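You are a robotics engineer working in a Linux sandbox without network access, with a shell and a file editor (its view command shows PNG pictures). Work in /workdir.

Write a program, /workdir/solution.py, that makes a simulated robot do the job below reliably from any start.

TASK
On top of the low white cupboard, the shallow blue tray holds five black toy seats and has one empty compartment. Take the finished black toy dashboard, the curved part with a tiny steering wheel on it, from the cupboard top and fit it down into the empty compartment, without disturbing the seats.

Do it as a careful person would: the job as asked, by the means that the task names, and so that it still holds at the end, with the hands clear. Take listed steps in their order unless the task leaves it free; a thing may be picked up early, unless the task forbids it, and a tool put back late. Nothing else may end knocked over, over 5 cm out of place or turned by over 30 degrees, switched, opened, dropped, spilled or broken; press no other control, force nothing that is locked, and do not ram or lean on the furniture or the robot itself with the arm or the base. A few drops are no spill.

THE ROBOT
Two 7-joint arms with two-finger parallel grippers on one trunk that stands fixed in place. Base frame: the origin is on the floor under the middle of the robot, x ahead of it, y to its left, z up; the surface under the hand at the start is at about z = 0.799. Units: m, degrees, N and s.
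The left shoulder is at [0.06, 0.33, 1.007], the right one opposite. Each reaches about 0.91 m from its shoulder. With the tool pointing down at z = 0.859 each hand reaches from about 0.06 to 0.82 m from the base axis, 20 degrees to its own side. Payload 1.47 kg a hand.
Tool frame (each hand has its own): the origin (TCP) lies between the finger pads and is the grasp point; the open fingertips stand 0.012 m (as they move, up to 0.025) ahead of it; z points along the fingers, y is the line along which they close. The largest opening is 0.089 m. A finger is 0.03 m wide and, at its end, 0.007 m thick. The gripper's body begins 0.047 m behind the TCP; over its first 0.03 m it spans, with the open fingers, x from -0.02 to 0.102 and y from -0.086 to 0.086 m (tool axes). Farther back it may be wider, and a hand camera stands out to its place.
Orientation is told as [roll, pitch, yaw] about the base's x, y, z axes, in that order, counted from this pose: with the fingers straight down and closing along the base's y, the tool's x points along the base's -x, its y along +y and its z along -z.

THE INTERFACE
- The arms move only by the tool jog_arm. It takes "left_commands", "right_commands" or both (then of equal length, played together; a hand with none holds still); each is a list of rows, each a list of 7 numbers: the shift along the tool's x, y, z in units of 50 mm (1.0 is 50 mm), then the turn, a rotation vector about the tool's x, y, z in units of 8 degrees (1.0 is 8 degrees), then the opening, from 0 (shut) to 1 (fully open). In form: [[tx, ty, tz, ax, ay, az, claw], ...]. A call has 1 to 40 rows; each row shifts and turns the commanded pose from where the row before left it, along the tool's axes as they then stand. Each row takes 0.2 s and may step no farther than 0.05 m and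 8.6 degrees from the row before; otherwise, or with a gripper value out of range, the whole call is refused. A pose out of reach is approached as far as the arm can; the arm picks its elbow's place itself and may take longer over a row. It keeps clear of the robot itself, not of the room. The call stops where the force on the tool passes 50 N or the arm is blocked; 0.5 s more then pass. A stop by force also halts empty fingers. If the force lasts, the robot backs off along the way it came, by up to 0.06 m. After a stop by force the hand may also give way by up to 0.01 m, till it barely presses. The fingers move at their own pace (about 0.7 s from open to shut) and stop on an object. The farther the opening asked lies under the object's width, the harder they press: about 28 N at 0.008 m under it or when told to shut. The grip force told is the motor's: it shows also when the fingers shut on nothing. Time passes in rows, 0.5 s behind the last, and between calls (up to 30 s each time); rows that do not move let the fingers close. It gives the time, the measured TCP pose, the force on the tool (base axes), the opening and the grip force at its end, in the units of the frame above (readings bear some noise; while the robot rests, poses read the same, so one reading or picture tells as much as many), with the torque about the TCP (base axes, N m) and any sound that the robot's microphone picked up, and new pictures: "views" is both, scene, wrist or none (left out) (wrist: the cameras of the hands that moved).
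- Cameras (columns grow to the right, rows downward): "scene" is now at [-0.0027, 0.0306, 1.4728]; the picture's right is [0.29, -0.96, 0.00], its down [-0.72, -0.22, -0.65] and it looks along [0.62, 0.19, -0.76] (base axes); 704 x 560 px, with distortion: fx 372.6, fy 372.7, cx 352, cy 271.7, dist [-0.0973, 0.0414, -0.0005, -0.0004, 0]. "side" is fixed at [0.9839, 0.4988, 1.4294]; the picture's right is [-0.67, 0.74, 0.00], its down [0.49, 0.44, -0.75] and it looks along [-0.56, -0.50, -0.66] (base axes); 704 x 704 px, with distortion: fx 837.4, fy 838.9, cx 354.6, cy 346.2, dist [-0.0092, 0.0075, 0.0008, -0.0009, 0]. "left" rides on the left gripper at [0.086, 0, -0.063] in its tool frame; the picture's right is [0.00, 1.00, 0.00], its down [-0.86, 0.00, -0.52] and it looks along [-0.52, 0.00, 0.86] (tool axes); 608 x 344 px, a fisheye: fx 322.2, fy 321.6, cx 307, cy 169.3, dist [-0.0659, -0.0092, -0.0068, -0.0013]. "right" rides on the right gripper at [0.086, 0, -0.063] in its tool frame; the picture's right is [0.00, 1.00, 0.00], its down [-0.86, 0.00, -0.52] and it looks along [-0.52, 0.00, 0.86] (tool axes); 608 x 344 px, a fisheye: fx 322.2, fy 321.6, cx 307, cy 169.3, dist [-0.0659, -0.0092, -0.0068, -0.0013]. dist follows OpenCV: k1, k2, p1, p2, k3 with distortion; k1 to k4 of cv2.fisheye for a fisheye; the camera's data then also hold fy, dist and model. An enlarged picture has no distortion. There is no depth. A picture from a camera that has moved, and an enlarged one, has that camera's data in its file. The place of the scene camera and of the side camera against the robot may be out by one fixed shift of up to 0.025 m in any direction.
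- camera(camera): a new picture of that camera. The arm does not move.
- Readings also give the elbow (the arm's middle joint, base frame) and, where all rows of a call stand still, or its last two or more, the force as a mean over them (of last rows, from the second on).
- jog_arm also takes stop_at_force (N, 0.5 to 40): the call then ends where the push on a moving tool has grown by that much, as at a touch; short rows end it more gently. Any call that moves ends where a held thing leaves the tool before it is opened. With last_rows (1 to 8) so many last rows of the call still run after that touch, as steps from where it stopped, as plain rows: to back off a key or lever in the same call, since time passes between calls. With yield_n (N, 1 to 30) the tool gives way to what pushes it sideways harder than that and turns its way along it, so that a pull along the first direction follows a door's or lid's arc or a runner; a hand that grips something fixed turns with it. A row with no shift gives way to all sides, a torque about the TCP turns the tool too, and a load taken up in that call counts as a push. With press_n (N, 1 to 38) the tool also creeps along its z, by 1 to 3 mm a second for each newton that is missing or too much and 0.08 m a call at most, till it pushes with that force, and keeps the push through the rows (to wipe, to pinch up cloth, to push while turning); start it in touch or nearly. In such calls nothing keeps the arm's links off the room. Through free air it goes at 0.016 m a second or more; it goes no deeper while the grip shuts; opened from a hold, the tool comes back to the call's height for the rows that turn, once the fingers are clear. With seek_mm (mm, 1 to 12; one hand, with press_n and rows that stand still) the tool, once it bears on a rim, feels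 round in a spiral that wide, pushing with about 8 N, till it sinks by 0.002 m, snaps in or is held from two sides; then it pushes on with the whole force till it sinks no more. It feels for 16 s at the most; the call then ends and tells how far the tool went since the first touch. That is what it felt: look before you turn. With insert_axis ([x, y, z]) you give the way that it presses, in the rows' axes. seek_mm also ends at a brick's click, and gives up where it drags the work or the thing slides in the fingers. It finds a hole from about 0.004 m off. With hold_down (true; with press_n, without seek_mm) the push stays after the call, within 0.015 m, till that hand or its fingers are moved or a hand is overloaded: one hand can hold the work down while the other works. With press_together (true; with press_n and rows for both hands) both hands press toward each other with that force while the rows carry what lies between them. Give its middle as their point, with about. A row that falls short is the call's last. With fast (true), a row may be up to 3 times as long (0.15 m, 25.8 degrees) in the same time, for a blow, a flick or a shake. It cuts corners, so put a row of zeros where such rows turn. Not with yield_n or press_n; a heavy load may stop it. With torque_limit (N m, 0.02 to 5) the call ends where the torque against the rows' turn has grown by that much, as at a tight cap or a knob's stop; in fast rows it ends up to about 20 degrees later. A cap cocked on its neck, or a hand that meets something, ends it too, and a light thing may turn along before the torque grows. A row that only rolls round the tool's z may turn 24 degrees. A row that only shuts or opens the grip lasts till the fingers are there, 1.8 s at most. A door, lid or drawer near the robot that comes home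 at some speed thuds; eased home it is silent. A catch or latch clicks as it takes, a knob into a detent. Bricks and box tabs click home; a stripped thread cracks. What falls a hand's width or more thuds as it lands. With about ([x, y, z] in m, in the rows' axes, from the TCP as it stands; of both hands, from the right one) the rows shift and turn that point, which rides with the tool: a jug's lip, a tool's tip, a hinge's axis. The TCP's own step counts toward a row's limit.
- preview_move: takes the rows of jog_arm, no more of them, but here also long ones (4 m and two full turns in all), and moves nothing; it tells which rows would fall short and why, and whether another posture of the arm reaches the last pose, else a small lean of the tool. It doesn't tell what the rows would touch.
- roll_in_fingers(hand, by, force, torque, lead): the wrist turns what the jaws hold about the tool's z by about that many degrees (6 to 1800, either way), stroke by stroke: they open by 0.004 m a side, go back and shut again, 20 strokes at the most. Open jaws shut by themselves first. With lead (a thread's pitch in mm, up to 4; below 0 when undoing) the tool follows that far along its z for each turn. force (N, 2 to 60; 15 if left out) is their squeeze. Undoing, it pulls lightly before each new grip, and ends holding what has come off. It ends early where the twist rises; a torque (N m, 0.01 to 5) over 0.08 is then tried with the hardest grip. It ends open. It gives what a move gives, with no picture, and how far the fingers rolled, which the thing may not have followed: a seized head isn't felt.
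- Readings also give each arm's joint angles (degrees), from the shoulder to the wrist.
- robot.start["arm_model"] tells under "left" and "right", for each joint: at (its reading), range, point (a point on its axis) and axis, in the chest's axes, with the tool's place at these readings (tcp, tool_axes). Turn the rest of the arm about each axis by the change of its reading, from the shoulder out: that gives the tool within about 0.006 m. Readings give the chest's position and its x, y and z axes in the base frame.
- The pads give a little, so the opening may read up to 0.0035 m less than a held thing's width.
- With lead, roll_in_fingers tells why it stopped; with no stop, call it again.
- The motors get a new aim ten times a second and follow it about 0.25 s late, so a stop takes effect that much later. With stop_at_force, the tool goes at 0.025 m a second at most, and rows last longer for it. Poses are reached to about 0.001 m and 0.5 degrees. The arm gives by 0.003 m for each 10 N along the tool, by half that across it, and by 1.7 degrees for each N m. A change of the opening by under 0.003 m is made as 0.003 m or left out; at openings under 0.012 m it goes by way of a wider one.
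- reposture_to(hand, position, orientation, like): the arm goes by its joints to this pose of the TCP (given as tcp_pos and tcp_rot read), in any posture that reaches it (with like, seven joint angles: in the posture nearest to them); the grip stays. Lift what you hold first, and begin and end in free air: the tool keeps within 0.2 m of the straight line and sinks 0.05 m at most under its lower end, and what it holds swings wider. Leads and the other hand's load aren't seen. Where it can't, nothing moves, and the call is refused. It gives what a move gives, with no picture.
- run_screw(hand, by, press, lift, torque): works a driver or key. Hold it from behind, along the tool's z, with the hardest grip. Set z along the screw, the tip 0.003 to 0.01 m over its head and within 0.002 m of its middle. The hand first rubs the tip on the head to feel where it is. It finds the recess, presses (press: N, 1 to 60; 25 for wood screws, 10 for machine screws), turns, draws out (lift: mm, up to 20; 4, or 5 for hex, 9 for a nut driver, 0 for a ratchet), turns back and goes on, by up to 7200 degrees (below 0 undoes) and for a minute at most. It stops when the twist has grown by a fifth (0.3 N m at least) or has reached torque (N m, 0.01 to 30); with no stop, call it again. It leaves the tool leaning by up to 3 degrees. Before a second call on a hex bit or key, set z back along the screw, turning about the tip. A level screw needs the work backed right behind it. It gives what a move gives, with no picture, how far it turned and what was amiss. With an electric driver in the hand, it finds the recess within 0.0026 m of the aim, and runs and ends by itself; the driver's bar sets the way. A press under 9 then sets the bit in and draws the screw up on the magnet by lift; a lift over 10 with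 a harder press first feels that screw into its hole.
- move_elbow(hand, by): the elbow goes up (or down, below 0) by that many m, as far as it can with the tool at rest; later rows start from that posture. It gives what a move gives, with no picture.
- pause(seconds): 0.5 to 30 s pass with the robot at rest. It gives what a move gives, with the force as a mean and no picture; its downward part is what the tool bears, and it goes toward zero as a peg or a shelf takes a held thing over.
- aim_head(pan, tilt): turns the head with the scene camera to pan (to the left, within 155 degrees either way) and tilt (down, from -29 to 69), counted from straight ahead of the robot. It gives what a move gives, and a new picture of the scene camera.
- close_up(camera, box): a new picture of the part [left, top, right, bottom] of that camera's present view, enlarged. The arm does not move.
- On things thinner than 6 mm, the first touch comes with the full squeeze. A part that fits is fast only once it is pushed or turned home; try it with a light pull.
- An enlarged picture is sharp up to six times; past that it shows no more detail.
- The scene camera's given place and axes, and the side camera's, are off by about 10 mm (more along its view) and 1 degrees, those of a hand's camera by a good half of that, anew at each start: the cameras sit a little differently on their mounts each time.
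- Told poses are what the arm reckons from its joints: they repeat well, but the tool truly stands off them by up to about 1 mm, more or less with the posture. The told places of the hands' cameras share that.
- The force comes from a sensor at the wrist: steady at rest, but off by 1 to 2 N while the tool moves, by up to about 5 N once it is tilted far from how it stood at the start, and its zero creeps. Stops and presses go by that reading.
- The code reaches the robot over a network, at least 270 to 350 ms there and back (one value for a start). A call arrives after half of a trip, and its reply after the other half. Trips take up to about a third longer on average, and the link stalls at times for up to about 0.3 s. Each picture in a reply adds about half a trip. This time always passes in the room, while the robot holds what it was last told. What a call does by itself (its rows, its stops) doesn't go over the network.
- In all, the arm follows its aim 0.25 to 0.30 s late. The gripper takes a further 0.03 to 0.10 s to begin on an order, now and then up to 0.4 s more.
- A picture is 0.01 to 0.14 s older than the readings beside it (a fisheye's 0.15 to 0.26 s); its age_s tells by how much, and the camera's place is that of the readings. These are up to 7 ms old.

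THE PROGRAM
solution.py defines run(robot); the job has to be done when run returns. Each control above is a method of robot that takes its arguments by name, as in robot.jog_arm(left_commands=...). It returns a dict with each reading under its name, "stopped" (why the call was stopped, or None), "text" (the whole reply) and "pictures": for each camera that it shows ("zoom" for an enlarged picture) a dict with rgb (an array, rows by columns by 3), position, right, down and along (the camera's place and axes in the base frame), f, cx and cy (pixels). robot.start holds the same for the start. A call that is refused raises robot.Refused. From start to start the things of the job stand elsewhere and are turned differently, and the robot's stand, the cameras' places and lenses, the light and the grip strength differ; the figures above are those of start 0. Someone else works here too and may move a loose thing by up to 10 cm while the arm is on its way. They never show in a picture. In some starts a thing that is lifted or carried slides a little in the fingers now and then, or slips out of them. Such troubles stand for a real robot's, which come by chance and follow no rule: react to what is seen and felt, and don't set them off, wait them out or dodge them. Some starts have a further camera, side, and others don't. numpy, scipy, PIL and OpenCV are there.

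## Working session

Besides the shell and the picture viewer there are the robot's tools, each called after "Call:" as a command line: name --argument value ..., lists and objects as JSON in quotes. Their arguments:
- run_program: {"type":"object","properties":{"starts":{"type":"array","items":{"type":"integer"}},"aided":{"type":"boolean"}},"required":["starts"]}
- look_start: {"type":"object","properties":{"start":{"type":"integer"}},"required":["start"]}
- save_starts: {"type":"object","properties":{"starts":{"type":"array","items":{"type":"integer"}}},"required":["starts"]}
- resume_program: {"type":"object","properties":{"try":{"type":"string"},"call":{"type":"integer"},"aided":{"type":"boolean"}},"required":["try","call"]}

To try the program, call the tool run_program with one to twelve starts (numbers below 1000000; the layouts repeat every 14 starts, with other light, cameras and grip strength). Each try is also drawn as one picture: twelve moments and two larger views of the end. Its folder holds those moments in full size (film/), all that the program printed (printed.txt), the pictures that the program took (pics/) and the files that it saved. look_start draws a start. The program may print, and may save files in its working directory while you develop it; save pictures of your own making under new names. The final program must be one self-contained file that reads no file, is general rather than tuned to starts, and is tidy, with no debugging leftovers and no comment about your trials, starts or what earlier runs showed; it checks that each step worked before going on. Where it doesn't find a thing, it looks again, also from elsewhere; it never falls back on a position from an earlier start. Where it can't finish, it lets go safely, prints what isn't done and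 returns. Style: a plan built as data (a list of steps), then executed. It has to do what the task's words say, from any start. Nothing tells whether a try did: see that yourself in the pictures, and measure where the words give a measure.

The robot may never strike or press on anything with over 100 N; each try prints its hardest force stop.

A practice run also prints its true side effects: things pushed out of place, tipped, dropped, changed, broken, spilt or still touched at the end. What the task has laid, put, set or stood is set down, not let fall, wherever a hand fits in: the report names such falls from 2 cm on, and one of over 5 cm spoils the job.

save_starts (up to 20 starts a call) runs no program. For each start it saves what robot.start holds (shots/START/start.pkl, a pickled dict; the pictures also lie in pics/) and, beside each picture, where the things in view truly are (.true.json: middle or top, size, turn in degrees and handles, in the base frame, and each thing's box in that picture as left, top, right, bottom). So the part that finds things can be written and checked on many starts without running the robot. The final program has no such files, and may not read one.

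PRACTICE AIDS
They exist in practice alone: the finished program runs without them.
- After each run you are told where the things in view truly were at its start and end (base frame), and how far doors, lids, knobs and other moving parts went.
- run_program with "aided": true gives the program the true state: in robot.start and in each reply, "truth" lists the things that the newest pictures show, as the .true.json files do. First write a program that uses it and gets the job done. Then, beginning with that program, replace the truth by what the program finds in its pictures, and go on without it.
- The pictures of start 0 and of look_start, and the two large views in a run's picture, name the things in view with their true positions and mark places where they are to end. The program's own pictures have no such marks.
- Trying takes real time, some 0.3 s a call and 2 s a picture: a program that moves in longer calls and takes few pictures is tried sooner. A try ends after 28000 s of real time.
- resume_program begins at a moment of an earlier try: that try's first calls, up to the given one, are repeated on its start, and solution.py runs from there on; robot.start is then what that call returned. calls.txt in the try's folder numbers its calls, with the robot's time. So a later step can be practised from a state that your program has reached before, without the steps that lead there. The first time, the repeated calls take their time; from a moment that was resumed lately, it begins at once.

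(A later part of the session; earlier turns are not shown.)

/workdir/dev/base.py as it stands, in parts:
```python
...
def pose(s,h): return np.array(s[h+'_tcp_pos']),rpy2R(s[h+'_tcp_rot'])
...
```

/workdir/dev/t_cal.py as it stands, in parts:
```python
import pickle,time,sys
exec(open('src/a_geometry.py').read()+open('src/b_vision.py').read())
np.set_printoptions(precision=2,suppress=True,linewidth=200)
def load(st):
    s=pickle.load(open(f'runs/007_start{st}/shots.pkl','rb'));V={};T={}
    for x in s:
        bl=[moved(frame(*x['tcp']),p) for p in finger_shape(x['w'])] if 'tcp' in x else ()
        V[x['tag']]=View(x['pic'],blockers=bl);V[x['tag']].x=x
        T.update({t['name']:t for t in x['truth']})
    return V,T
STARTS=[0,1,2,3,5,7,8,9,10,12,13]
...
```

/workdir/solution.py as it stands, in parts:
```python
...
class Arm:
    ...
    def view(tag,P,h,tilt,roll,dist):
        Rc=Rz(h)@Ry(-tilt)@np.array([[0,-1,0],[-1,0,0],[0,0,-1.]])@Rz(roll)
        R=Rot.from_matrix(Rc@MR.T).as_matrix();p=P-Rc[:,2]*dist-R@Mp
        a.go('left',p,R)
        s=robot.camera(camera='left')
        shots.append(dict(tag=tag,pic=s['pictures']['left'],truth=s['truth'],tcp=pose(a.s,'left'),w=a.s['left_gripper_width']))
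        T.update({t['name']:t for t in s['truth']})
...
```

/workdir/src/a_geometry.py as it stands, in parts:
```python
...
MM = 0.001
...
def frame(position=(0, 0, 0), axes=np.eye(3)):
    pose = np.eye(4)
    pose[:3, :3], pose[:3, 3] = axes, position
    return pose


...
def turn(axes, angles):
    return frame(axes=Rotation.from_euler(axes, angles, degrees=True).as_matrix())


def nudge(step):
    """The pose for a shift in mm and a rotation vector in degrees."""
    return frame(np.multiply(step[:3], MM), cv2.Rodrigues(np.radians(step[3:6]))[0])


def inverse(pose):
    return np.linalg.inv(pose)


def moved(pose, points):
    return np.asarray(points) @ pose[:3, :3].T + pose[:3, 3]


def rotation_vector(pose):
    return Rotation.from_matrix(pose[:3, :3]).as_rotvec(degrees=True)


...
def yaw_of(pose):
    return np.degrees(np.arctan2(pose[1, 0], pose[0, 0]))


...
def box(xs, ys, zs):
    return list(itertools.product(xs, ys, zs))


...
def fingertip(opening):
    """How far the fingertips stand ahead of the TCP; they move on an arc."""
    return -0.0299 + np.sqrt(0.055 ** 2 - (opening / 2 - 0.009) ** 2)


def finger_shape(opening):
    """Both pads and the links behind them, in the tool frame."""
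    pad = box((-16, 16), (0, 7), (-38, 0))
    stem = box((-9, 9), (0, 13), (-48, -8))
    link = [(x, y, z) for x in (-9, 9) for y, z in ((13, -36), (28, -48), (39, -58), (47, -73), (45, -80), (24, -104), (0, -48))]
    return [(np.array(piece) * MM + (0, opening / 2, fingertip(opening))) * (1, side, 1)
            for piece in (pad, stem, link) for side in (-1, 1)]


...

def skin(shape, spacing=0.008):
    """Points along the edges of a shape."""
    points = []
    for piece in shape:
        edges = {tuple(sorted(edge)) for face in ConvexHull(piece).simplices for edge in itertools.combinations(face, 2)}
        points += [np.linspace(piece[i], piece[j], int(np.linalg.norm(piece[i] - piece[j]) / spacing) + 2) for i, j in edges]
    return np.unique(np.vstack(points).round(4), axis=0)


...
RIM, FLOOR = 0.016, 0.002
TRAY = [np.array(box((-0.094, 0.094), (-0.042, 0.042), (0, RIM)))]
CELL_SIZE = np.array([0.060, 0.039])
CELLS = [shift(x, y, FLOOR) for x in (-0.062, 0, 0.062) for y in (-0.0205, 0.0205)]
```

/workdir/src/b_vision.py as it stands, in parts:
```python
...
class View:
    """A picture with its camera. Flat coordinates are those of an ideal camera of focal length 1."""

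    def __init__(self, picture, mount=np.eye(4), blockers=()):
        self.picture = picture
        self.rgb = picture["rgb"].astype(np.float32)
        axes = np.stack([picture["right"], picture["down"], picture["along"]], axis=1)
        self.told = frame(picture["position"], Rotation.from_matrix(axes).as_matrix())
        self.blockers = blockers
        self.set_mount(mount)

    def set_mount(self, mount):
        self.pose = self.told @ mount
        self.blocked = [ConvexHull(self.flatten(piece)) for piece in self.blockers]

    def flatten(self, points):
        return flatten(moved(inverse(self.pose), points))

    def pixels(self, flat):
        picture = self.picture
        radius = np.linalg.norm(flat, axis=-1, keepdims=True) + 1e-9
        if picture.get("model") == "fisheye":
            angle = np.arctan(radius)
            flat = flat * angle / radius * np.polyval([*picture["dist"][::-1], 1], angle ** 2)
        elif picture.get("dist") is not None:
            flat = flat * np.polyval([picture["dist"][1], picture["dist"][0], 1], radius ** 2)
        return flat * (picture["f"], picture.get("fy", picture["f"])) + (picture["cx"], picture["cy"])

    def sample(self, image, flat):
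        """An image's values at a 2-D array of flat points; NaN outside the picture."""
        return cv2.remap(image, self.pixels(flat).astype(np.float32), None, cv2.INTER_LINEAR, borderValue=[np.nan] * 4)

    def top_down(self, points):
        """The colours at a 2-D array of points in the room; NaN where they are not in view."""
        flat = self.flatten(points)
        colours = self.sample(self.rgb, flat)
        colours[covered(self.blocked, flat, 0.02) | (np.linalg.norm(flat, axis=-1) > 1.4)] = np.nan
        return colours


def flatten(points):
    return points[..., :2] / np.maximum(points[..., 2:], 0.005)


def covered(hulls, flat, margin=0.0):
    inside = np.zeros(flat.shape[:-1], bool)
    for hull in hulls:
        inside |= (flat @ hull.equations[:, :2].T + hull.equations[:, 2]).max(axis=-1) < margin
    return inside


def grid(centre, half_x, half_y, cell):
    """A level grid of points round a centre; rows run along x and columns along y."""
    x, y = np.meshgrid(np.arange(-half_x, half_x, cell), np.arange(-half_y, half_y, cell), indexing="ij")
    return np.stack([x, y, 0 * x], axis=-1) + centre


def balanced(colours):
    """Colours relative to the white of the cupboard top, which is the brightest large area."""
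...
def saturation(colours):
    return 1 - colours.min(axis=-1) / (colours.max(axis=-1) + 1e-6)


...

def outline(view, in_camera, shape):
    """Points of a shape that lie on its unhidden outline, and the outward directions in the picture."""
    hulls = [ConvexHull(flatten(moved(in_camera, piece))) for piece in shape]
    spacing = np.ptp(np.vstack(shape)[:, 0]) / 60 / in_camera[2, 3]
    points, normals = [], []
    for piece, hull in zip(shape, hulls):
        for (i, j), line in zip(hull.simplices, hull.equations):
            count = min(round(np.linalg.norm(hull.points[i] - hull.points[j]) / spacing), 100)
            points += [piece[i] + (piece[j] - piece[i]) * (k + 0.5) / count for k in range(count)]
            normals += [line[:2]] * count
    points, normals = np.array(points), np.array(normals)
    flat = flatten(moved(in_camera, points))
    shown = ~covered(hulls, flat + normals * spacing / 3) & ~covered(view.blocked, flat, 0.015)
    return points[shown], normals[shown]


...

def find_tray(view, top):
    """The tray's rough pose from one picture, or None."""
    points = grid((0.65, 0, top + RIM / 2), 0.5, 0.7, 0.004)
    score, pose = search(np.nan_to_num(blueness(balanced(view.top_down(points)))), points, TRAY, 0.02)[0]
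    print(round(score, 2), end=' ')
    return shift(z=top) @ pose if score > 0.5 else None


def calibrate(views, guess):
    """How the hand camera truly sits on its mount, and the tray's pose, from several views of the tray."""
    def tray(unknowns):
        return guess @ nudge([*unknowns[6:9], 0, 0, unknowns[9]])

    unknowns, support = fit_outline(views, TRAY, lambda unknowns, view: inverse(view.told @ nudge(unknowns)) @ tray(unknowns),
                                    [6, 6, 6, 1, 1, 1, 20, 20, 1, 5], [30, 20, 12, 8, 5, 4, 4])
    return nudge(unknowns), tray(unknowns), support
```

View /workdir/viz/a.png

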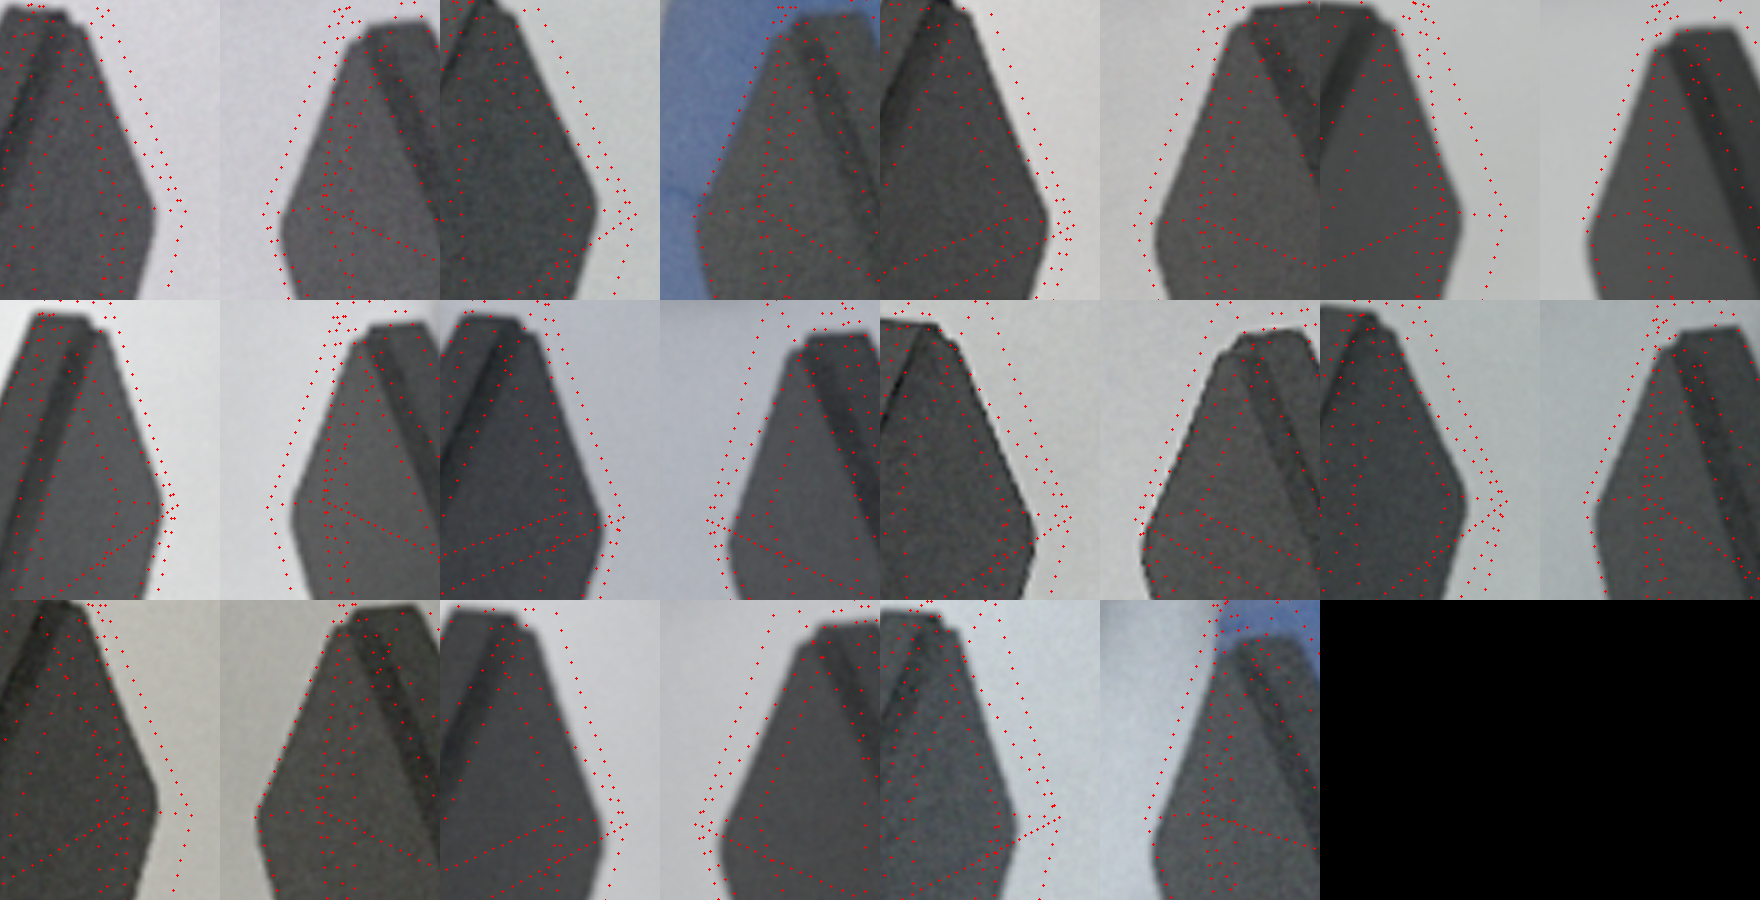

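```bash
cd /workdir; python3 - <<'E'
s=open('src/b_vision.py').read()
a=s.index('def outline(');b=s.index('def find_tray')
s=s[:a]+'''def outline(in_camera, shape, blocked):
    """Points of a shape that lie on its unhidden outline, and the outward directions in the picture."""
    hulls = [ConvexHull(flatten(moved(in_camera, piece))) for piece in shape]
    corners = np.vstack(shape)
    spacing = np.ptp(corners, axis=0).max() / 60 / moved(in_camera, corners)[:, 2].mean()
    points, normals = [], []
    for piece, hull in zip(shape, hulls):
        for (i, j), line in zip(hull.simplices, hull.equations):
            count = min(round(np.linalg.norm(hull.points[i] - hull.points[j]) / spacing), 100)
            points += [piece[i] + (piece[j] - piece[i]) * (k + 0.5) / count for k in range(count)]
            normals += [line[:2]] * count
    points, normals = np.reshape(points, (-1, 3)), np.reshape(normals, (-1, 2))
    flat = flatten(moved(in_camera, points))
    shown = ~covered(hulls, flat + normals * spacing / 3) & ~covered(blocked, flat, 0.015)
    return points[shown], normals[shown]


def match_edges(view, in_camera, shape, reach, channel):
    """For each outline point, the strongest step from dark to light within reach across the outline."""
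    points, normals = outline(in_camera, shape, view.blocked)
    if len(points) == 0:
        return points, normals, normals, np.zeros(0)
    placed = moved(in_camera, points)
    offsets = np.linspace(-1, 1, 41) * reach / np.maximum(placed[:, 2:], 0.005)
    flat = flatten(placed)[:, None] + normals[:, None] * offsets[..., None]
    profiles = view.sample(view.smooth, flat)[..., channel]
    seen = np.isfinite(profiles).all(axis=1)
    profiles, flat = profiles[seen], flat[seen]
    best = gaussian_filter1d(profiles, 1.5, axis=1, order=1, mode="nearest").argmax(axis=1)
    rows = np.arange(len(best))
    inner, outer = profiles[rows, np.maximum(best - 8, 0)], profiles[rows, np.minimum(best + 8, 40)]
    return points[seen], normals[seen], flat[rows, best], (outer - inner) / (outer + inner + 10)


def fit_outlines(sights, spread, reaches, channel=0):
    """Fit unknowns so that the outlines of shapes meet the edges in pictures.

    A sight is (view, shape, in_camera), where in_camera(unknowns) is the shape's pose in that camera.
    The spread tells how far from zero each unknown may be expected. Edges are sought within each
    reach (mm) in turn. Gives the unknowns and the share of the outlines that is borne out.
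    """
    unknowns, prior = np.zeros(len(spread)), 1 / np.square(spread)

    def misses(values):
        errors = []
        for (_, _, in_camera), (points, normals, edges, _) in zip(sights, matches):
            placed = moved(in_camera(values), points)
            errors.append(((flatten(placed) - edges) * normals).sum(axis=1) * placed[:, 2] / MM)
        return np.concatenate(errors)

    for reach in reaches:
        matches = [match_edges(view, in_camera(unknowns), shape, reach * MM, channel) for view, shape, in_camera in sights]
        trust = np.clip(np.concatenate([match[3] for match in matches]) / 0.1 - 0.5, 0, 1)
        if trust.sum() < 20:
            return unknowns, 0.0
        for _ in range(3):
            errors = misses(unknowns)
            slopes = np.stack([misses(unknowns + step) - errors for step in np.eye(len(spread)) * 0.01], axis=1) / 0.01
            weights = trust / (1 + (errors / (0.25 * reach)) ** 2)
            unknowns = unknowns - np.linalg.solve(slopes.T * weights @ slopes + np.diag(prior),
                                                  slopes.T * weights @ errors + prior * unknowns)
    return unknowns, np.mean(trust * (np.abs(misses(unknowns)) < 0.4 * reaches[-1]))


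def fit_pose(views, shape, guess, spread, reaches, channel=0):
    """Refine a shape's pose; spread is in mm and degrees along and about its own axes."""
    sights = [(view, shape, lambda step, start=inverse(view.pose) @ guess: start @ nudge(step)) for view in views]
    step, support = fit_outlines(sights, spread, reaches, channel)
    return guess @ nudge(step), support


'''+s[b:]
s=s.replace('''        self.rgb = picture["rgb"].astype(np.float32)
''','''        self.rgb = picture["rgb"].astype(np.float32)
        self.smooth = cv2.GaussianBlur(self.rgb, (0, 0), 0.8)
''')
a=s.index('def calibrate')
s=s[:a]+'''def calibrate(views, guess):
    """How the hand camera truly sits on its mount, and the tray's pose, from several views of the tray."""
    def tray(unknowns):
        return guess @ nudge([*unknowns[6:9], 0, 0, unknowns[9]])

    sights = [(view, TRAY, lambda unknowns, view=view: inverse(view.told @ nudge(unknowns)) @ tray(unknowns)) for view in views]
    unknowns, support = fit_outlines(sights, [6, 6, 6, 1, 1, 1, 20, 20, 1, 5], [30, 20, 12, 8, 5, 4, 4])
    return nudge(unknowns), tray(unknowns), support
'''
s=s.replace("    print(round(score, 2), end=' ')\n","")
open('src/b_vision.py','w').write(s)
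E
cat > dev/t_fing.py <<'E'
exec(open('dev/t_cal.py').read().split("if __name__")[0])
from scipy.optimize import least_squares
from scipy.sparse import lil_matrix
cal=pickle.load(open('dev/cal.pkl','rb'))
D=[load(st) for st in STARTS]
def fing(p,w):
    a,b,c,y0,y1,y2,z=p[:7]
    return [(np.array(q)*MM+(0,w/2,fingertip(w)+z*MM))*(1,s,1) for q in (box((-a,a),(y0,y1),(-38,0)),box((-b,b),(y1,y2),(-38,c))) for s in(-1,1)]
def tray(p): return [np.array(box((-.094-p[7]*MM,.094+p[7]*MM),(-.042-p[8]*MM,.042+p[8]*MM),(0,RIM+p[9]*MM)))]
p0=np.array([14,15,0,1,2.5,7,0,0,0,0.]);n=len(p0)
x=np.r_[p0,np.concatenate([np.r_[cal[st][0][:3,3]*1e3,rotation_vector(cal[st][0]),0,0,0,0] for st in STARTS])]
def bary(shape,pts):
    # express each point as two-corner blend
    C=np.vstack(shape);out=[]
    I,J=np.array([(i,j) for k in range(len(shape)) for i,j in itertools.combinations(range(8*k,8*k+8),2)]).T
    d=C[J]-C[I]
    for q in pts:
        t=((q-C[I])*d).sum(1)/(d*d).sum(1);k=np.linalg.norm(C[I]+d*np.clip(t,0,1)[:,None]-q,axis=1).argmin();out.append((I[k],J[k],t[k]))
    return np.array(out)
def items(x):
    for k,(st,(V,T)) in enumerate(zip(STARTS,D)):
        u=x[n+10*k:n+10*k+10]
        for tag in 'BCAD':
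            v=V[tag];ic=inverse(v.told@nudge(u))
            yield k,v,tray(x),ic@cal[st][1]@nudge([*u[6:9],0,0,u[9]]),0
            if tag in 'AB': yield k,v,fing(x,v.x['w']),ic@frame(*v.x['tcp']),1
for reach in (4,3,2,2):
    M=[]
    for k,v,sh,ic,f in items(x):
        v.set_mount(nudge(x[n+10*k:]));bl=v.blocked
        if f: v.blocked=bl[2:]
        pts,nr,e,c=match_edges(v,ic,sh,(reach if f else 4)*MM,0);v.blocked=bl;ok=c>.15
        M.append((bary(sh,pts[ok]),nr[ok],e[ok]))
    def res(x,split=False):
        r=[]
        for (k,v,sh,ic,f),(b,nr,e) in zip(items(x),M):
            C=np.vstack(sh);P=moved(ic,C[b[:,0].astype(int)]*(1-b[:,2:])+C[b[:,1].astype(int)]*b[:,2:])
            r.append(((flatten(P)-e)*nr).sum(1)*P[:,2]/MM*(2 if f else 1))
        if split: return r
        return np.r_[np.concatenate(r),(x[:n]-p0)*.3,x[n+8::10]*1]
    sp=lil_matrix((len(res(x)),len(x)));sp[:,:n]=1;i=0
    for (k,*_),(b,_,_) in zip(items(x),M): sp[i:i+len(b),n+10*k:n+10*k+10]=1;i+=len(b)
    for k in range(11): sp[i+n+k,n+10*k+8]=1
    o=least_squares(res,x,jac_sparsity=sp,loss='soft_l1',f_scale=.5,max_nfev=12,x_scale='jac',tr_options=dict(atol=1e-12,btol=1e-12,maxiter=2000));x=o.x;print(x[:n],o.cost)
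r=res(x,True);print(np.array([np.sqrt(np.mean(a**2)) for a in r]).reshape(11,-1))
for k,(st,(V,T)) in enumerate(zip(STARTS,D)):
    u=x[n+10*k:n+10*k+10];t=cal[st][1]@nudge([*u[6:9],0,0,u[9]]);tr=np.array(T['front right cell of the blue packing tray']['top'])+[.0205,.062,-.002]
    print(st,(t[:3,3]-tr)*1e3,round(yaw_of(t),2),u[:6])
E
time python3 dev/t_fing.py
```

```text
[13.28 17.77 -3.17 -0.06 -0.07  4.86 -1.75 -0.49 -0.38 -1.31] 820.6660255125131
[15.88 16.33 -2.98  1.35  0.71  6.21 -0.42 -0.47 -0.38 -1.35] 751.437803683507
[15.75 15.78 -1.8   2.03  0.63  6.94 -0.68 -0.39 -0.34 -1.35] 722.4043339624374
[14.94 15.02 -0.43  2.74  0.3   7.53 -1.3  -0.39 -0.35 -1.32] 723.3630318513262
[[0.33 0.87 0.27 0.44 0.57 0.43]
 [0.28 0.79 0.23 0.52 0.87 0.38]
 [0.25 1.31 0.21 0.54 0.71 0.31]
 [0.32 2.35 0.29 0.35 0.77 0.54]
 [0.26 1.55 0.23 0.42 0.67 0.35]
 [0.28 0.78 0.25 0.49 0.56 0.39]
 [0.33 1.81 0.24 0.28 0.89 0.3 ]
 [0.26 1.32 0.42 0.47 0.74 0.37]
 [0.37 0.4  0.27 0.53 0.52 0.45]
 [0.29 1.58 0.2  0.34 0.57 0.38]
 [0.32 0.9  0.32 0.37 0.79 0.53]]
0 [ 0.16 -0.84  0.13] 90.16 [-2.15 -1.45 -0.33 -0.   -0.01  0.4 ]
1 [ 0.77 -0.54  0.7 ] 90.04 [ 3.95 -3.93  8.95 -0.02 -0.42 -0.26]
2 [0.97 0.18 0.31] 89.99 [ 0.99  5.35  7.65 -0.06  1.09 -0.16]
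3 [-0.2  -0.15 -0.32] 90.07 [ 2.74  2.15 -0.52  0.21  0.15 -0.48]
5 [ 0.39 -0.9   0.78] 89.84 [ -5.26  -3.92 -11.82  -0.03   0.4    0.24]
7 [ 0.11 -1.06 -0.32] 90.0 [ 1.99  3.9  -5.1   0.41  0.31 -0.14]
8 [-1.21 -0.24 -0.15] 90.18 [ 0.2  -2.13  6.16 -0.15 -0.08 -0.03]
9 [ 0.02 -0.97  0.49] 90.38 [ 3.46 -9.83 -0.78  0.08  0.22 -0.58]
10 [ 0.91 -1.75  1.57] 90.12 [ 0.06 -0.74  5.41  0.02  0.75 -0.4 ]
12 [ 0.43 -0.83 -0.27] 89.91 [-4.42  3.4   4.99  0.08  0.15 -0.49]
13 [ 0.51 -0.58 -0.44] 89.86 [-2.73  4.54 -4.41 -0.57  0.14 -0.67]
real	0m7.350s
user	0m6.682s
sys	0m0.678s
```

```bash
cd /workdir; cat >> dev/t_fing.py <<'E'
tiles=[]
for kk in (0,4,5,7):
    V=D[kk][0];v=V['A'];v.set_mount(nudge(x[n+10*kk:]));k=6
    im=cv2.resize(((v.rgb[...,::-1]/255)**.5*255).astype('uint8'),None,fx=k,fy=k,interpolation=cv2.INTER_CUBIC)
    ic=inverse(v.pose)@frame(*v.x['tcp']);pts,nr=outline(ic,fing(x,v.x['w']),v.blocked[2:])
    for q in v.pixels(flatten(moved(ic,pts))): cv2.circle(im,tuple(int(round(a)) for a in (q+.5)*k-.5),2,(0,0,255),-1)
    tiles.append(np.hstack([im[200*k:344*k,90*k:220*k],im[200*k:344*k,395*k:525*k]]))
cv2.imwrite('viz/a.png',cv2.resize(np.vstack([np.hstack(tiles[:2]),np.hstack(tiles[2:])]),None,fx=.6,fy=.6,interpolation=cv2.INTER_AREA))
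E
python3 dev/t_fing.py >/dev/null
```

```text
(no output)
```

View /workdir/viz/a.png

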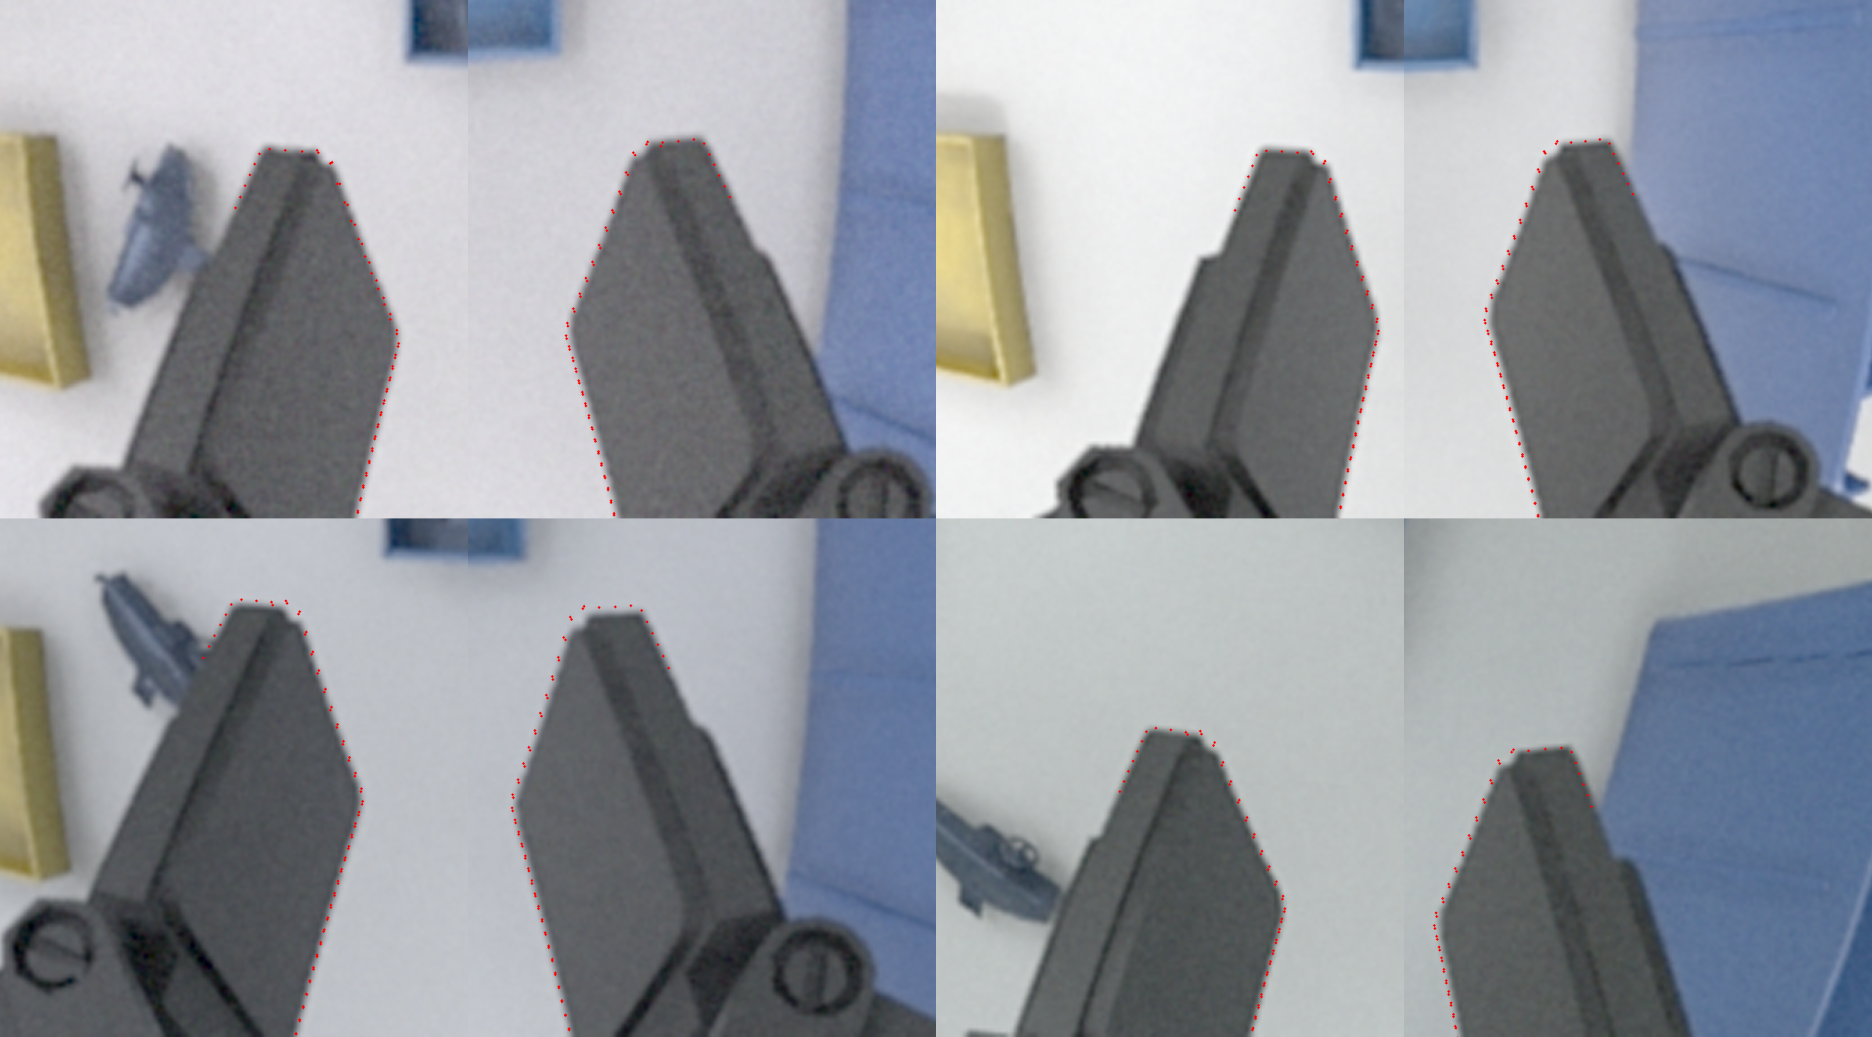

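```bash
cd /workdir; cat > dev/t_fing2.py <<'E'
src=open('dev/t_fing.py').read().split('tiles=[]')[0]
src=src.replace("""    a,b,c,y0,y1,y2,z=p[:7]
    return [(np.array(q)*MM+(0,w/2,fingertip(w)+z*MM))*(1,s,1) for q in (box((-a,a),(y0,y1),(-38,0)),box((-b,b),(y1,y2),(-38,c))) for s in(-1,1)]""",
"""    a,b,c,y0,y1,y2,z=p[:7]
    return [(np.array(box((-a,a),[y0],(-38,c))+box((-b,b),(y1,y2),(-38,z)))*MM+(0,w/2,fingertip(w)))*(1,s,1) for s in(-1,1)]""")
src=src.replace("p0=np.array([14,15,0,1,2.5,7,0,0,0,0.])","p0=np.array([14,15,-2,.3,2.5,7.5,-1,0,0,0.])")
src=src.replace("range(8*k,8*k+8)","range(len(shape[0])*k,len(shape[0])*(k+1))").replace("if tag in 'AB'","if tag in 'AE'").replace("'BCAD'","'BCADE'").replace("            yield k,v,tray(x)","            if tag!='E': yield k,v,tray(x)").replace("(4,3,2,2)","(4,3,2,2,2)")
import sys
src=src.replace("def fing(","""G=float(sys.argv[1])
for V,T in D:
    for v in V.values(): v.smooth=cv2.GaussianBlur((v.rgb/255)**G*255,(0,0),.8)
def fing(""")
exec(src)
E
python3 dev/t_fing2.py 1; python3 dev/t_fing2.py 2.2
```

```text
[14.51 14.37 -1.48  0.29  4.14  8.17 -0.89 -0.35 -0.36 -1.07] 652.369495337394
[13.69 14.71 -2.03 -0.16 -0.06  7.93 -1.18 -0.36 -0.34 -1.3 ] 522.1312910640654
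[14.   14.65 -2.    0.3   0.23  7.92 -1.39 -0.38 -0.35 -1.31] 546.109384232014
[14.   14.7  -2.    0.3   0.27  7.92 -1.33 -0.36 -0.35 -1.3 ] 527.4402928118667
[14.   14.69 -2.    0.3   0.28  7.93 -1.34 -0.37 -0.34 -1.31] 536.1154004862335
[[0.33 0.27 0.46 0.34 0.47 0.42]
 [0.26 0.23 0.45 0.52 0.41 0.74]
 [0.23 0.22 0.52 0.39 0.32 0.42]
 [0.3  0.28 0.37 0.74 0.59 0.55]
 [0.26 0.22 0.41 0.51 0.4  0.52]
 [0.32 0.27 0.52 0.65 0.45 0.56]
 [0.34 0.24 0.28 0.62 0.3  0.87]
 [0.27 0.41 0.5  0.88 0.39 1.65]
 [0.39 0.29 0.53 0.5  0.45 0.5 ]
 [0.29 0.22 0.37 0.46 0.35 0.72]
 [0.35 0.32 0.37 0.75 0.57 0.95]]
0 [ 0.21 -0.84  0.1 ] 90.19 [-2.48 -1.47 -0.37 -0.    0.04  0.4 ]
1 [ 0.82 -0.62  0.51] 90.07 [ 3.02 -2.72  9.49  0.2  -0.25 -0.24]
2 [1.   0.14 0.21] 89.96 [ 0.74  5.66  7.84 -0.    1.13 -0.15]
3 [-0.16 -0.17 -0.33] 90.0 [ 3.24  1.41 -0.87  0.09  0.06 -0.44]
5 [ 0.41 -0.88  0.74] 89.93 [ -5.71  -3.9  -11.69  -0.03   0.48   0.2 ]
7 [ 0.24 -1.02 -0.49] 90.04 [ 1.67  3.41 -4.95  0.34  0.36 -0.18]
8 [-1.29 -0.22 -0.03] 90.16 [ 0.33 -2.78  5.69 -0.28 -0.1  -0.04]
9 [-0.02 -0.96  0.52] 90.39 [ 3.42 -9.29 -0.71  0.17  0.23 -0.58]
10 [ 0.84 -1.72  1.68] 90.15 [ 0.12 -0.67  5.22  0.02  0.74 -0.43]
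12 [ 0.49 -0.8  -0.33] 89.95 [-4.55  2.74  4.8  -0.03  0.17 -0.53]
13 [ 0.57 -0.63 -0.5 ] 89.79 [-2.29  4.01 -4.62 -0.65  0.07 -0.63]
[17.58 12.91  0.28  1.    8.92  8.61 -0.02 -0.03  0.17 -0.96] 549.8815847242116
[14.93 15.2  -1.08  0.22  7.73  7.5  -1.52  0.28  0.24 -0.93] 488.8552962830634
[14.64 14.91 -1.21  0.11  7.98  7.5  -0.87  0.29  0.24 -0.9 ] 452.5285575333305
[14.45 14.96 -1.33  0.02  7.93  7.57 -0.77  0.29  0.24 -0.92] 445.96726776399436
[14.4  15.07 -1.33  0.02  7.88  7.66 -0.81  0.29  0.24 -0.91] 440.967140317418
[[0.32 0.25 0.3  0.31 0.47 0.39]
 [0.29 0.22 0.32 0.36 0.35 0.65]
 [0.23 0.23 0.27 0.31 0.35 0.39]
 [0.29 0.23 0.29 0.52 0.56 0.55]
 [0.27 0.21 0.24 0.35 0.43 0.47]
 [0.27 0.2  0.29 0.41 0.39 0.35]
 [0.26 0.2  0.21 0.49 0.35 0.83]
 [0.28 0.39 0.4  0.97 0.39 1.59]
 [0.38 0.26 0.29 0.45 0.43 0.49]
 [0.27 0.24 0.28 0.36 0.36 0.8 ]
 [0.36 0.3  0.32 0.76 0.53 0.85]]
0 [ 0.38 -0.8   0.01] 90.14 [-2.42 -1.64 -0.3  -0.03  0.02  0.44]
1 [ 0.99 -0.61  0.54] 90.03 [ 3.54 -3.06  9.    0.13 -0.35 -0.19]
2 [1.14 0.18 0.06] 89.92 [ 0.81  5.41  7.89 -0.03  1.11 -0.12]
3 [-0.07 -0.12 -0.28] 90.1 [ 3.13  1.33 -0.84  0.07  0.08 -0.48]
5 [ 0.68 -0.9   0.5 ] 90.04 [ -5.75  -4.06 -11.63  -0.05   0.48   0.13]
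7 [ 0.23 -1.01 -0.37] 90.06 [ 1.68  3.17 -4.83  0.31  0.35 -0.19]
8 [-0.66 -0.32 -0.89] 90.11 [ 0.44 -3.    5.72 -0.3  -0.12  0.01]
9 [ 0.28 -0.94  0.19] 90.37 [ 3.46 -9.4  -0.73  0.16  0.22 -0.56]
10 [ 1.23 -1.79  1.19] 90.04 [ 0.2  -0.91  5.39 -0.02  0.72 -0.39]
12 [ 0.55 -0.74 -0.2 ] 89.98 [-4.52  2.63  4.83 -0.05  0.16 -0.53]
13 [ 0.82 -0.6  -0.71] 89.85 [-2.33  3.8  -4.61 -0.69  0.08 -0.67]
```

```bash
cd /workdir; python3 - <<'E'
s=open('src/a_geometry.py').read()
a=s.index('def finger_shape');b=s.index('def skin')
s=s[:a]+'''def on_both_fingers(pieces, opening):
    return [(np.array(piece) * MM + (0, opening / 2, fingertip(opening))) * (1, side, 1) for piece in pieces for side in (-1, 1)]


def pad_shape(opening):
    return on_both_fingers([box((-14.7, 14.7), (0, 7.7), (-38, -1))], opening)


def link_shape(opening):
    stem = box((-9, 9), (3, 13), (-48, -8))
    link = [(x, y, z) for x in (-9, 9) for y, z in ((13, -36), (28, -48), (39, -58), (47, -73), (45, -80), (24, -104), (0, -48))]
    return on_both_fingers([stem, link], opening)


def hand_shape(opening):
    """Fingers, gripper body, cable plug and wrist, in the tool frame."""
    body = box((-22, 22), (-51, 51), [-47]) + box((-37, 37), (-51, 51), [-150])
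    plug = box((-53, -30), (-18, 18), (-118, -80))
    wrist = [(50 * np.cos(a), 50 * np.sin(a), z) for a in np.arange(8) * np.pi / 4 for z in (-300, -170)]
    return pad_shape(opening) + link_shape(opening) + [np.array(piece) * MM for piece in (body, plug, wrist)]


'''+s[b:]
s=s.replace("(0, RIM)))]","(0, RIM - MM)))]")
open('src/a_geometry.py','w').write(s)
s=open('src/b_vision.py').read()
s=s.replace('''    """A picture with its camera. Flat coordinates are those of an ideal camera of focal length 1."""

    def __init__(self, picture, mount=np.eye(4), blockers=()):
        self.picture = picture
        self.rgb = picture["rgb"].astype(np.float32)
        self.smooth = cv2.GaussianBlur(self.rgb, (0, 0), 0.8)
        axes = np.stack([picture["right"], picture["down"], picture["along"]], axis=1)
        self.told = frame(picture["position"], Rotation.from_matrix(axes).as_matrix())
        self.blockers = blockers
        self.set_mount(mount)

    def set_mount(self, mount):
        self.pose = self.told @ mount
        self.blocked = [ConvexHull(self.flatten(piece)) for piece in self.blockers]
''','''    """A picture with its camera. Flat coordinates are those of an ideal camera of focal length 1.

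    The mount corrects the camera's told pose. For the hand camera, the tool's pose and the opening
    tell where the fingers block the view.
    """

    def __init__(self, picture, mount=np.eye(4), tool=None, opening=0.0):
        self.picture, self.tool, self.opening = picture, tool, opening
        self.rgb = picture["rgb"].astype(np.float32)
        self.light = cv2.GaussianBlur((self.rgb / 255) ** 1.6, (0, 0), 0.8)
        axes = np.stack([picture["right"], picture["down"], picture["along"]], axis=1)
        self.told = frame(picture["position"], Rotation.from_matrix(axes).as_matrix())
        self.set_mount(mount)

    def set_mount(self, mount, with_pads=True):
        self.pose, self.blocked = self.told @ mount, []
        if self.tool is not None:
            fingers = link_shape(self.opening) + (pad_shape(self.opening) if with_pads else [])
            self.blocked = [ConvexHull(self.flatten(moved(self.tool, piece))) for piece in fingers]
''')
s=s.replace("view.smooth","view.light").replace("(outer + inner + 10)","(outer + inner + 0.02)").replace("/ 0.1 - 0.5, 0, 1)","/ 0.15 - 0.5, 0, 1)")
a=s.index('def calibrate')
s=s[:a]+'''def calibrate(views, tray):
    """How the hand camera truly sits on its mount, and the tray's pose, from several views of the tray.

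    The tray alone brings the camera close; the finger pads then tie it to the hand.
    """
    def camera(unknowns, view):
        return inverse(view.told @ mount @ nudge(unknowns))

    def tray_pose(unknowns):
        return tray @ nudge([*unknowns[6:9], 0, 0, unknowns[9]])

    on_tray = [(view, TRAY, lambda u, view=view: camera(u, view) @ tray_pose(u)) for view in views]
    on_pads = [(view, pad_shape(view.opening), lambda u, view=view: camera(u, view) @ view.tool) for view in views]
    mount = np.eye(4)
    for sights, reaches in ((on_tray, [30, 20, 12, 8, 5]), (on_tray + on_pads, [5, 4, 3, 3])):
        for view in views:
            view.set_mount(mount, with_pads=sights is on_tray)
        unknowns, support = fit_outlines(sights, [6, 6, 6, 1, 1, 1, 20, 20, 0.5, 5], reaches)
        mount, tray = mount @ nudge(unknowns), tray_pose(unknowns)
    for view in views:
        view.set_mount(mount)
    return mount, tray, support


def cell_clutter(view, tray):
    """For each compartment, the share of its middle that is not plain tray blue."""
    shares = []
    for cell in CELLS:
        colours = view.top_down(moved(tray @ cell, grid((0, 0, 0.006), 0.02, 0.011, MM)))
        shares.append(np.mean(~(colours[..., 2] - colours[..., 0] > 0.35 * colours[..., 2] + 5)))
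    return np.array(shares)


class Room:
    """What stands on the cupboard top: wherever no view shows bare top, something stands."""

    CELL = 0.002
    LOW, TALL = 0.021, 0.13

    def __init__(self, views, tray):
        self.top = tray[2, 3]
        self.points = grid((0.65, 0, self.top), 0.5, 0.7, self.CELL)
        white = bare = yellow = np.zeros(self.points.shape[:2], bool)
        for view in views:
            colours = cv2.blur(balanced(view.top_down(self.points)), (2, 2))
            light, tint = colours.min(axis=-1), saturation(colours)
            white = white | (light > 0.75) & (tint < 0.08)
            bare = bare | (light > 0.6) & (tint < 0.18)
            yellow = yellow | (colours[..., 2] < 0.6 * colours[..., 0]) & (colours[..., 1] > 0.25)
        _, labels, stats, _ = cv2.connectedComponentsWithStats(cv2.erode(white.astype(np.uint8), np.ones((5, 5))))
        largest = labels == 1 + stats[1:, cv2.CC_STAT_AREA].argmax()
        corners = cv2.boxPoints(cv2.minAreaRect(cv2.findNonZero(largest.astype(np.uint8))))
        self.surface = cv2.fillConvexPoly(np.zeros(largest.shape, np.uint8), corners.astype(np.int32), 1) > 0
        self.taken, self.dish = self.surface & ~bare, yellow
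E
cat > dev/t_cal.py <<'E'
import pickle,time,sys
exec(open('src/a_geometry.py').read()+open('src/b_vision.py').read())
np.set_printoptions(precision=2,suppress=True,linewidth=200)
def load(st):
    s=pickle.load(open(f'runs/007_start{st}/shots.pkl','rb'));V={};T={}
    for x in s:
        V[x['tag']]=View(x['pic'],tool=frame(*x['tcp']),opening=x['w']) if 'tcp' in x else View(x['pic'])
        T.update({t['name']:t for t in x['truth']})
    return V,T
STARTS=[0,1,2,3,5,7,8,9,10,12,13]
if __name__=='__main__':
  tiles=[];out={}
  for st in STARTS:
    V,T=load(st);t0=time.time()
    tr=np.array(T['front right cell of the blue packing tray']['top'])+[.0205,.062,-.002]
    g2=find_tray(V['B'],.8)
    m,t,sup=calibrate([V[k] for k in 'BCAD'],g2);out[st]=m,t
    for v in list(V.values())[1:]: v.set_mount(m)
    r=Room([V[k] for k in 'BCAD'],t)
    print(st,'fit',(t[:3,3]-tr)*1e3,round(yaw_of(t),2),round(sup,2),'mount',m[:3,3]*1e3,rotation_vector(m),cell_clutter(V['A'],t),round(time.time()-t0,1))
    im=np.zeros(r.taken.shape+(3,),'uint8');im[r.surface]=200;im[r.taken]=(0,0,160);im[r.taken&r.dish]=(0,200,200)
    tiles.append(im[::-1,::-1][50:370,100:570])
  tiles.append(tiles[0]*0);pickle.dump(out,open('dev/cal.pkl','wb'))
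  cv2.imwrite('viz/a.png',np.vstack([np.hstack(tiles[i:i+4]) for i in range(0,12,4)]))
E
python3 dev/t_cal.py
```

```text
  File "<stdin>", line 65
    s=s[:a]+'''def calibrate(views, tray):
            ^
SyntaxError: unterminated triple-quoted string literal (detected at line 118)
Traceback (most recent call last):
  File "/workdir/dev/t_cal.py", line 14, in <module>
    V,T=load(st);t0=time.time()
        ~~~~^^^^
  File "/workdir/dev/t_cal.py", line 7, in load
    V[x['tag']]=View(x['pic'],tool=frame(*x['tcp']),opening=x['w']) if 'tcp' in x else View(x['pic'])
                ~~~~^^^^^^^^^^^^^^^^^^^^^^^^^^^^^^^^^^^^^^^^^^^^^^^
TypeError: View.__init__() got an unexpected keyword argument 'tool'
```

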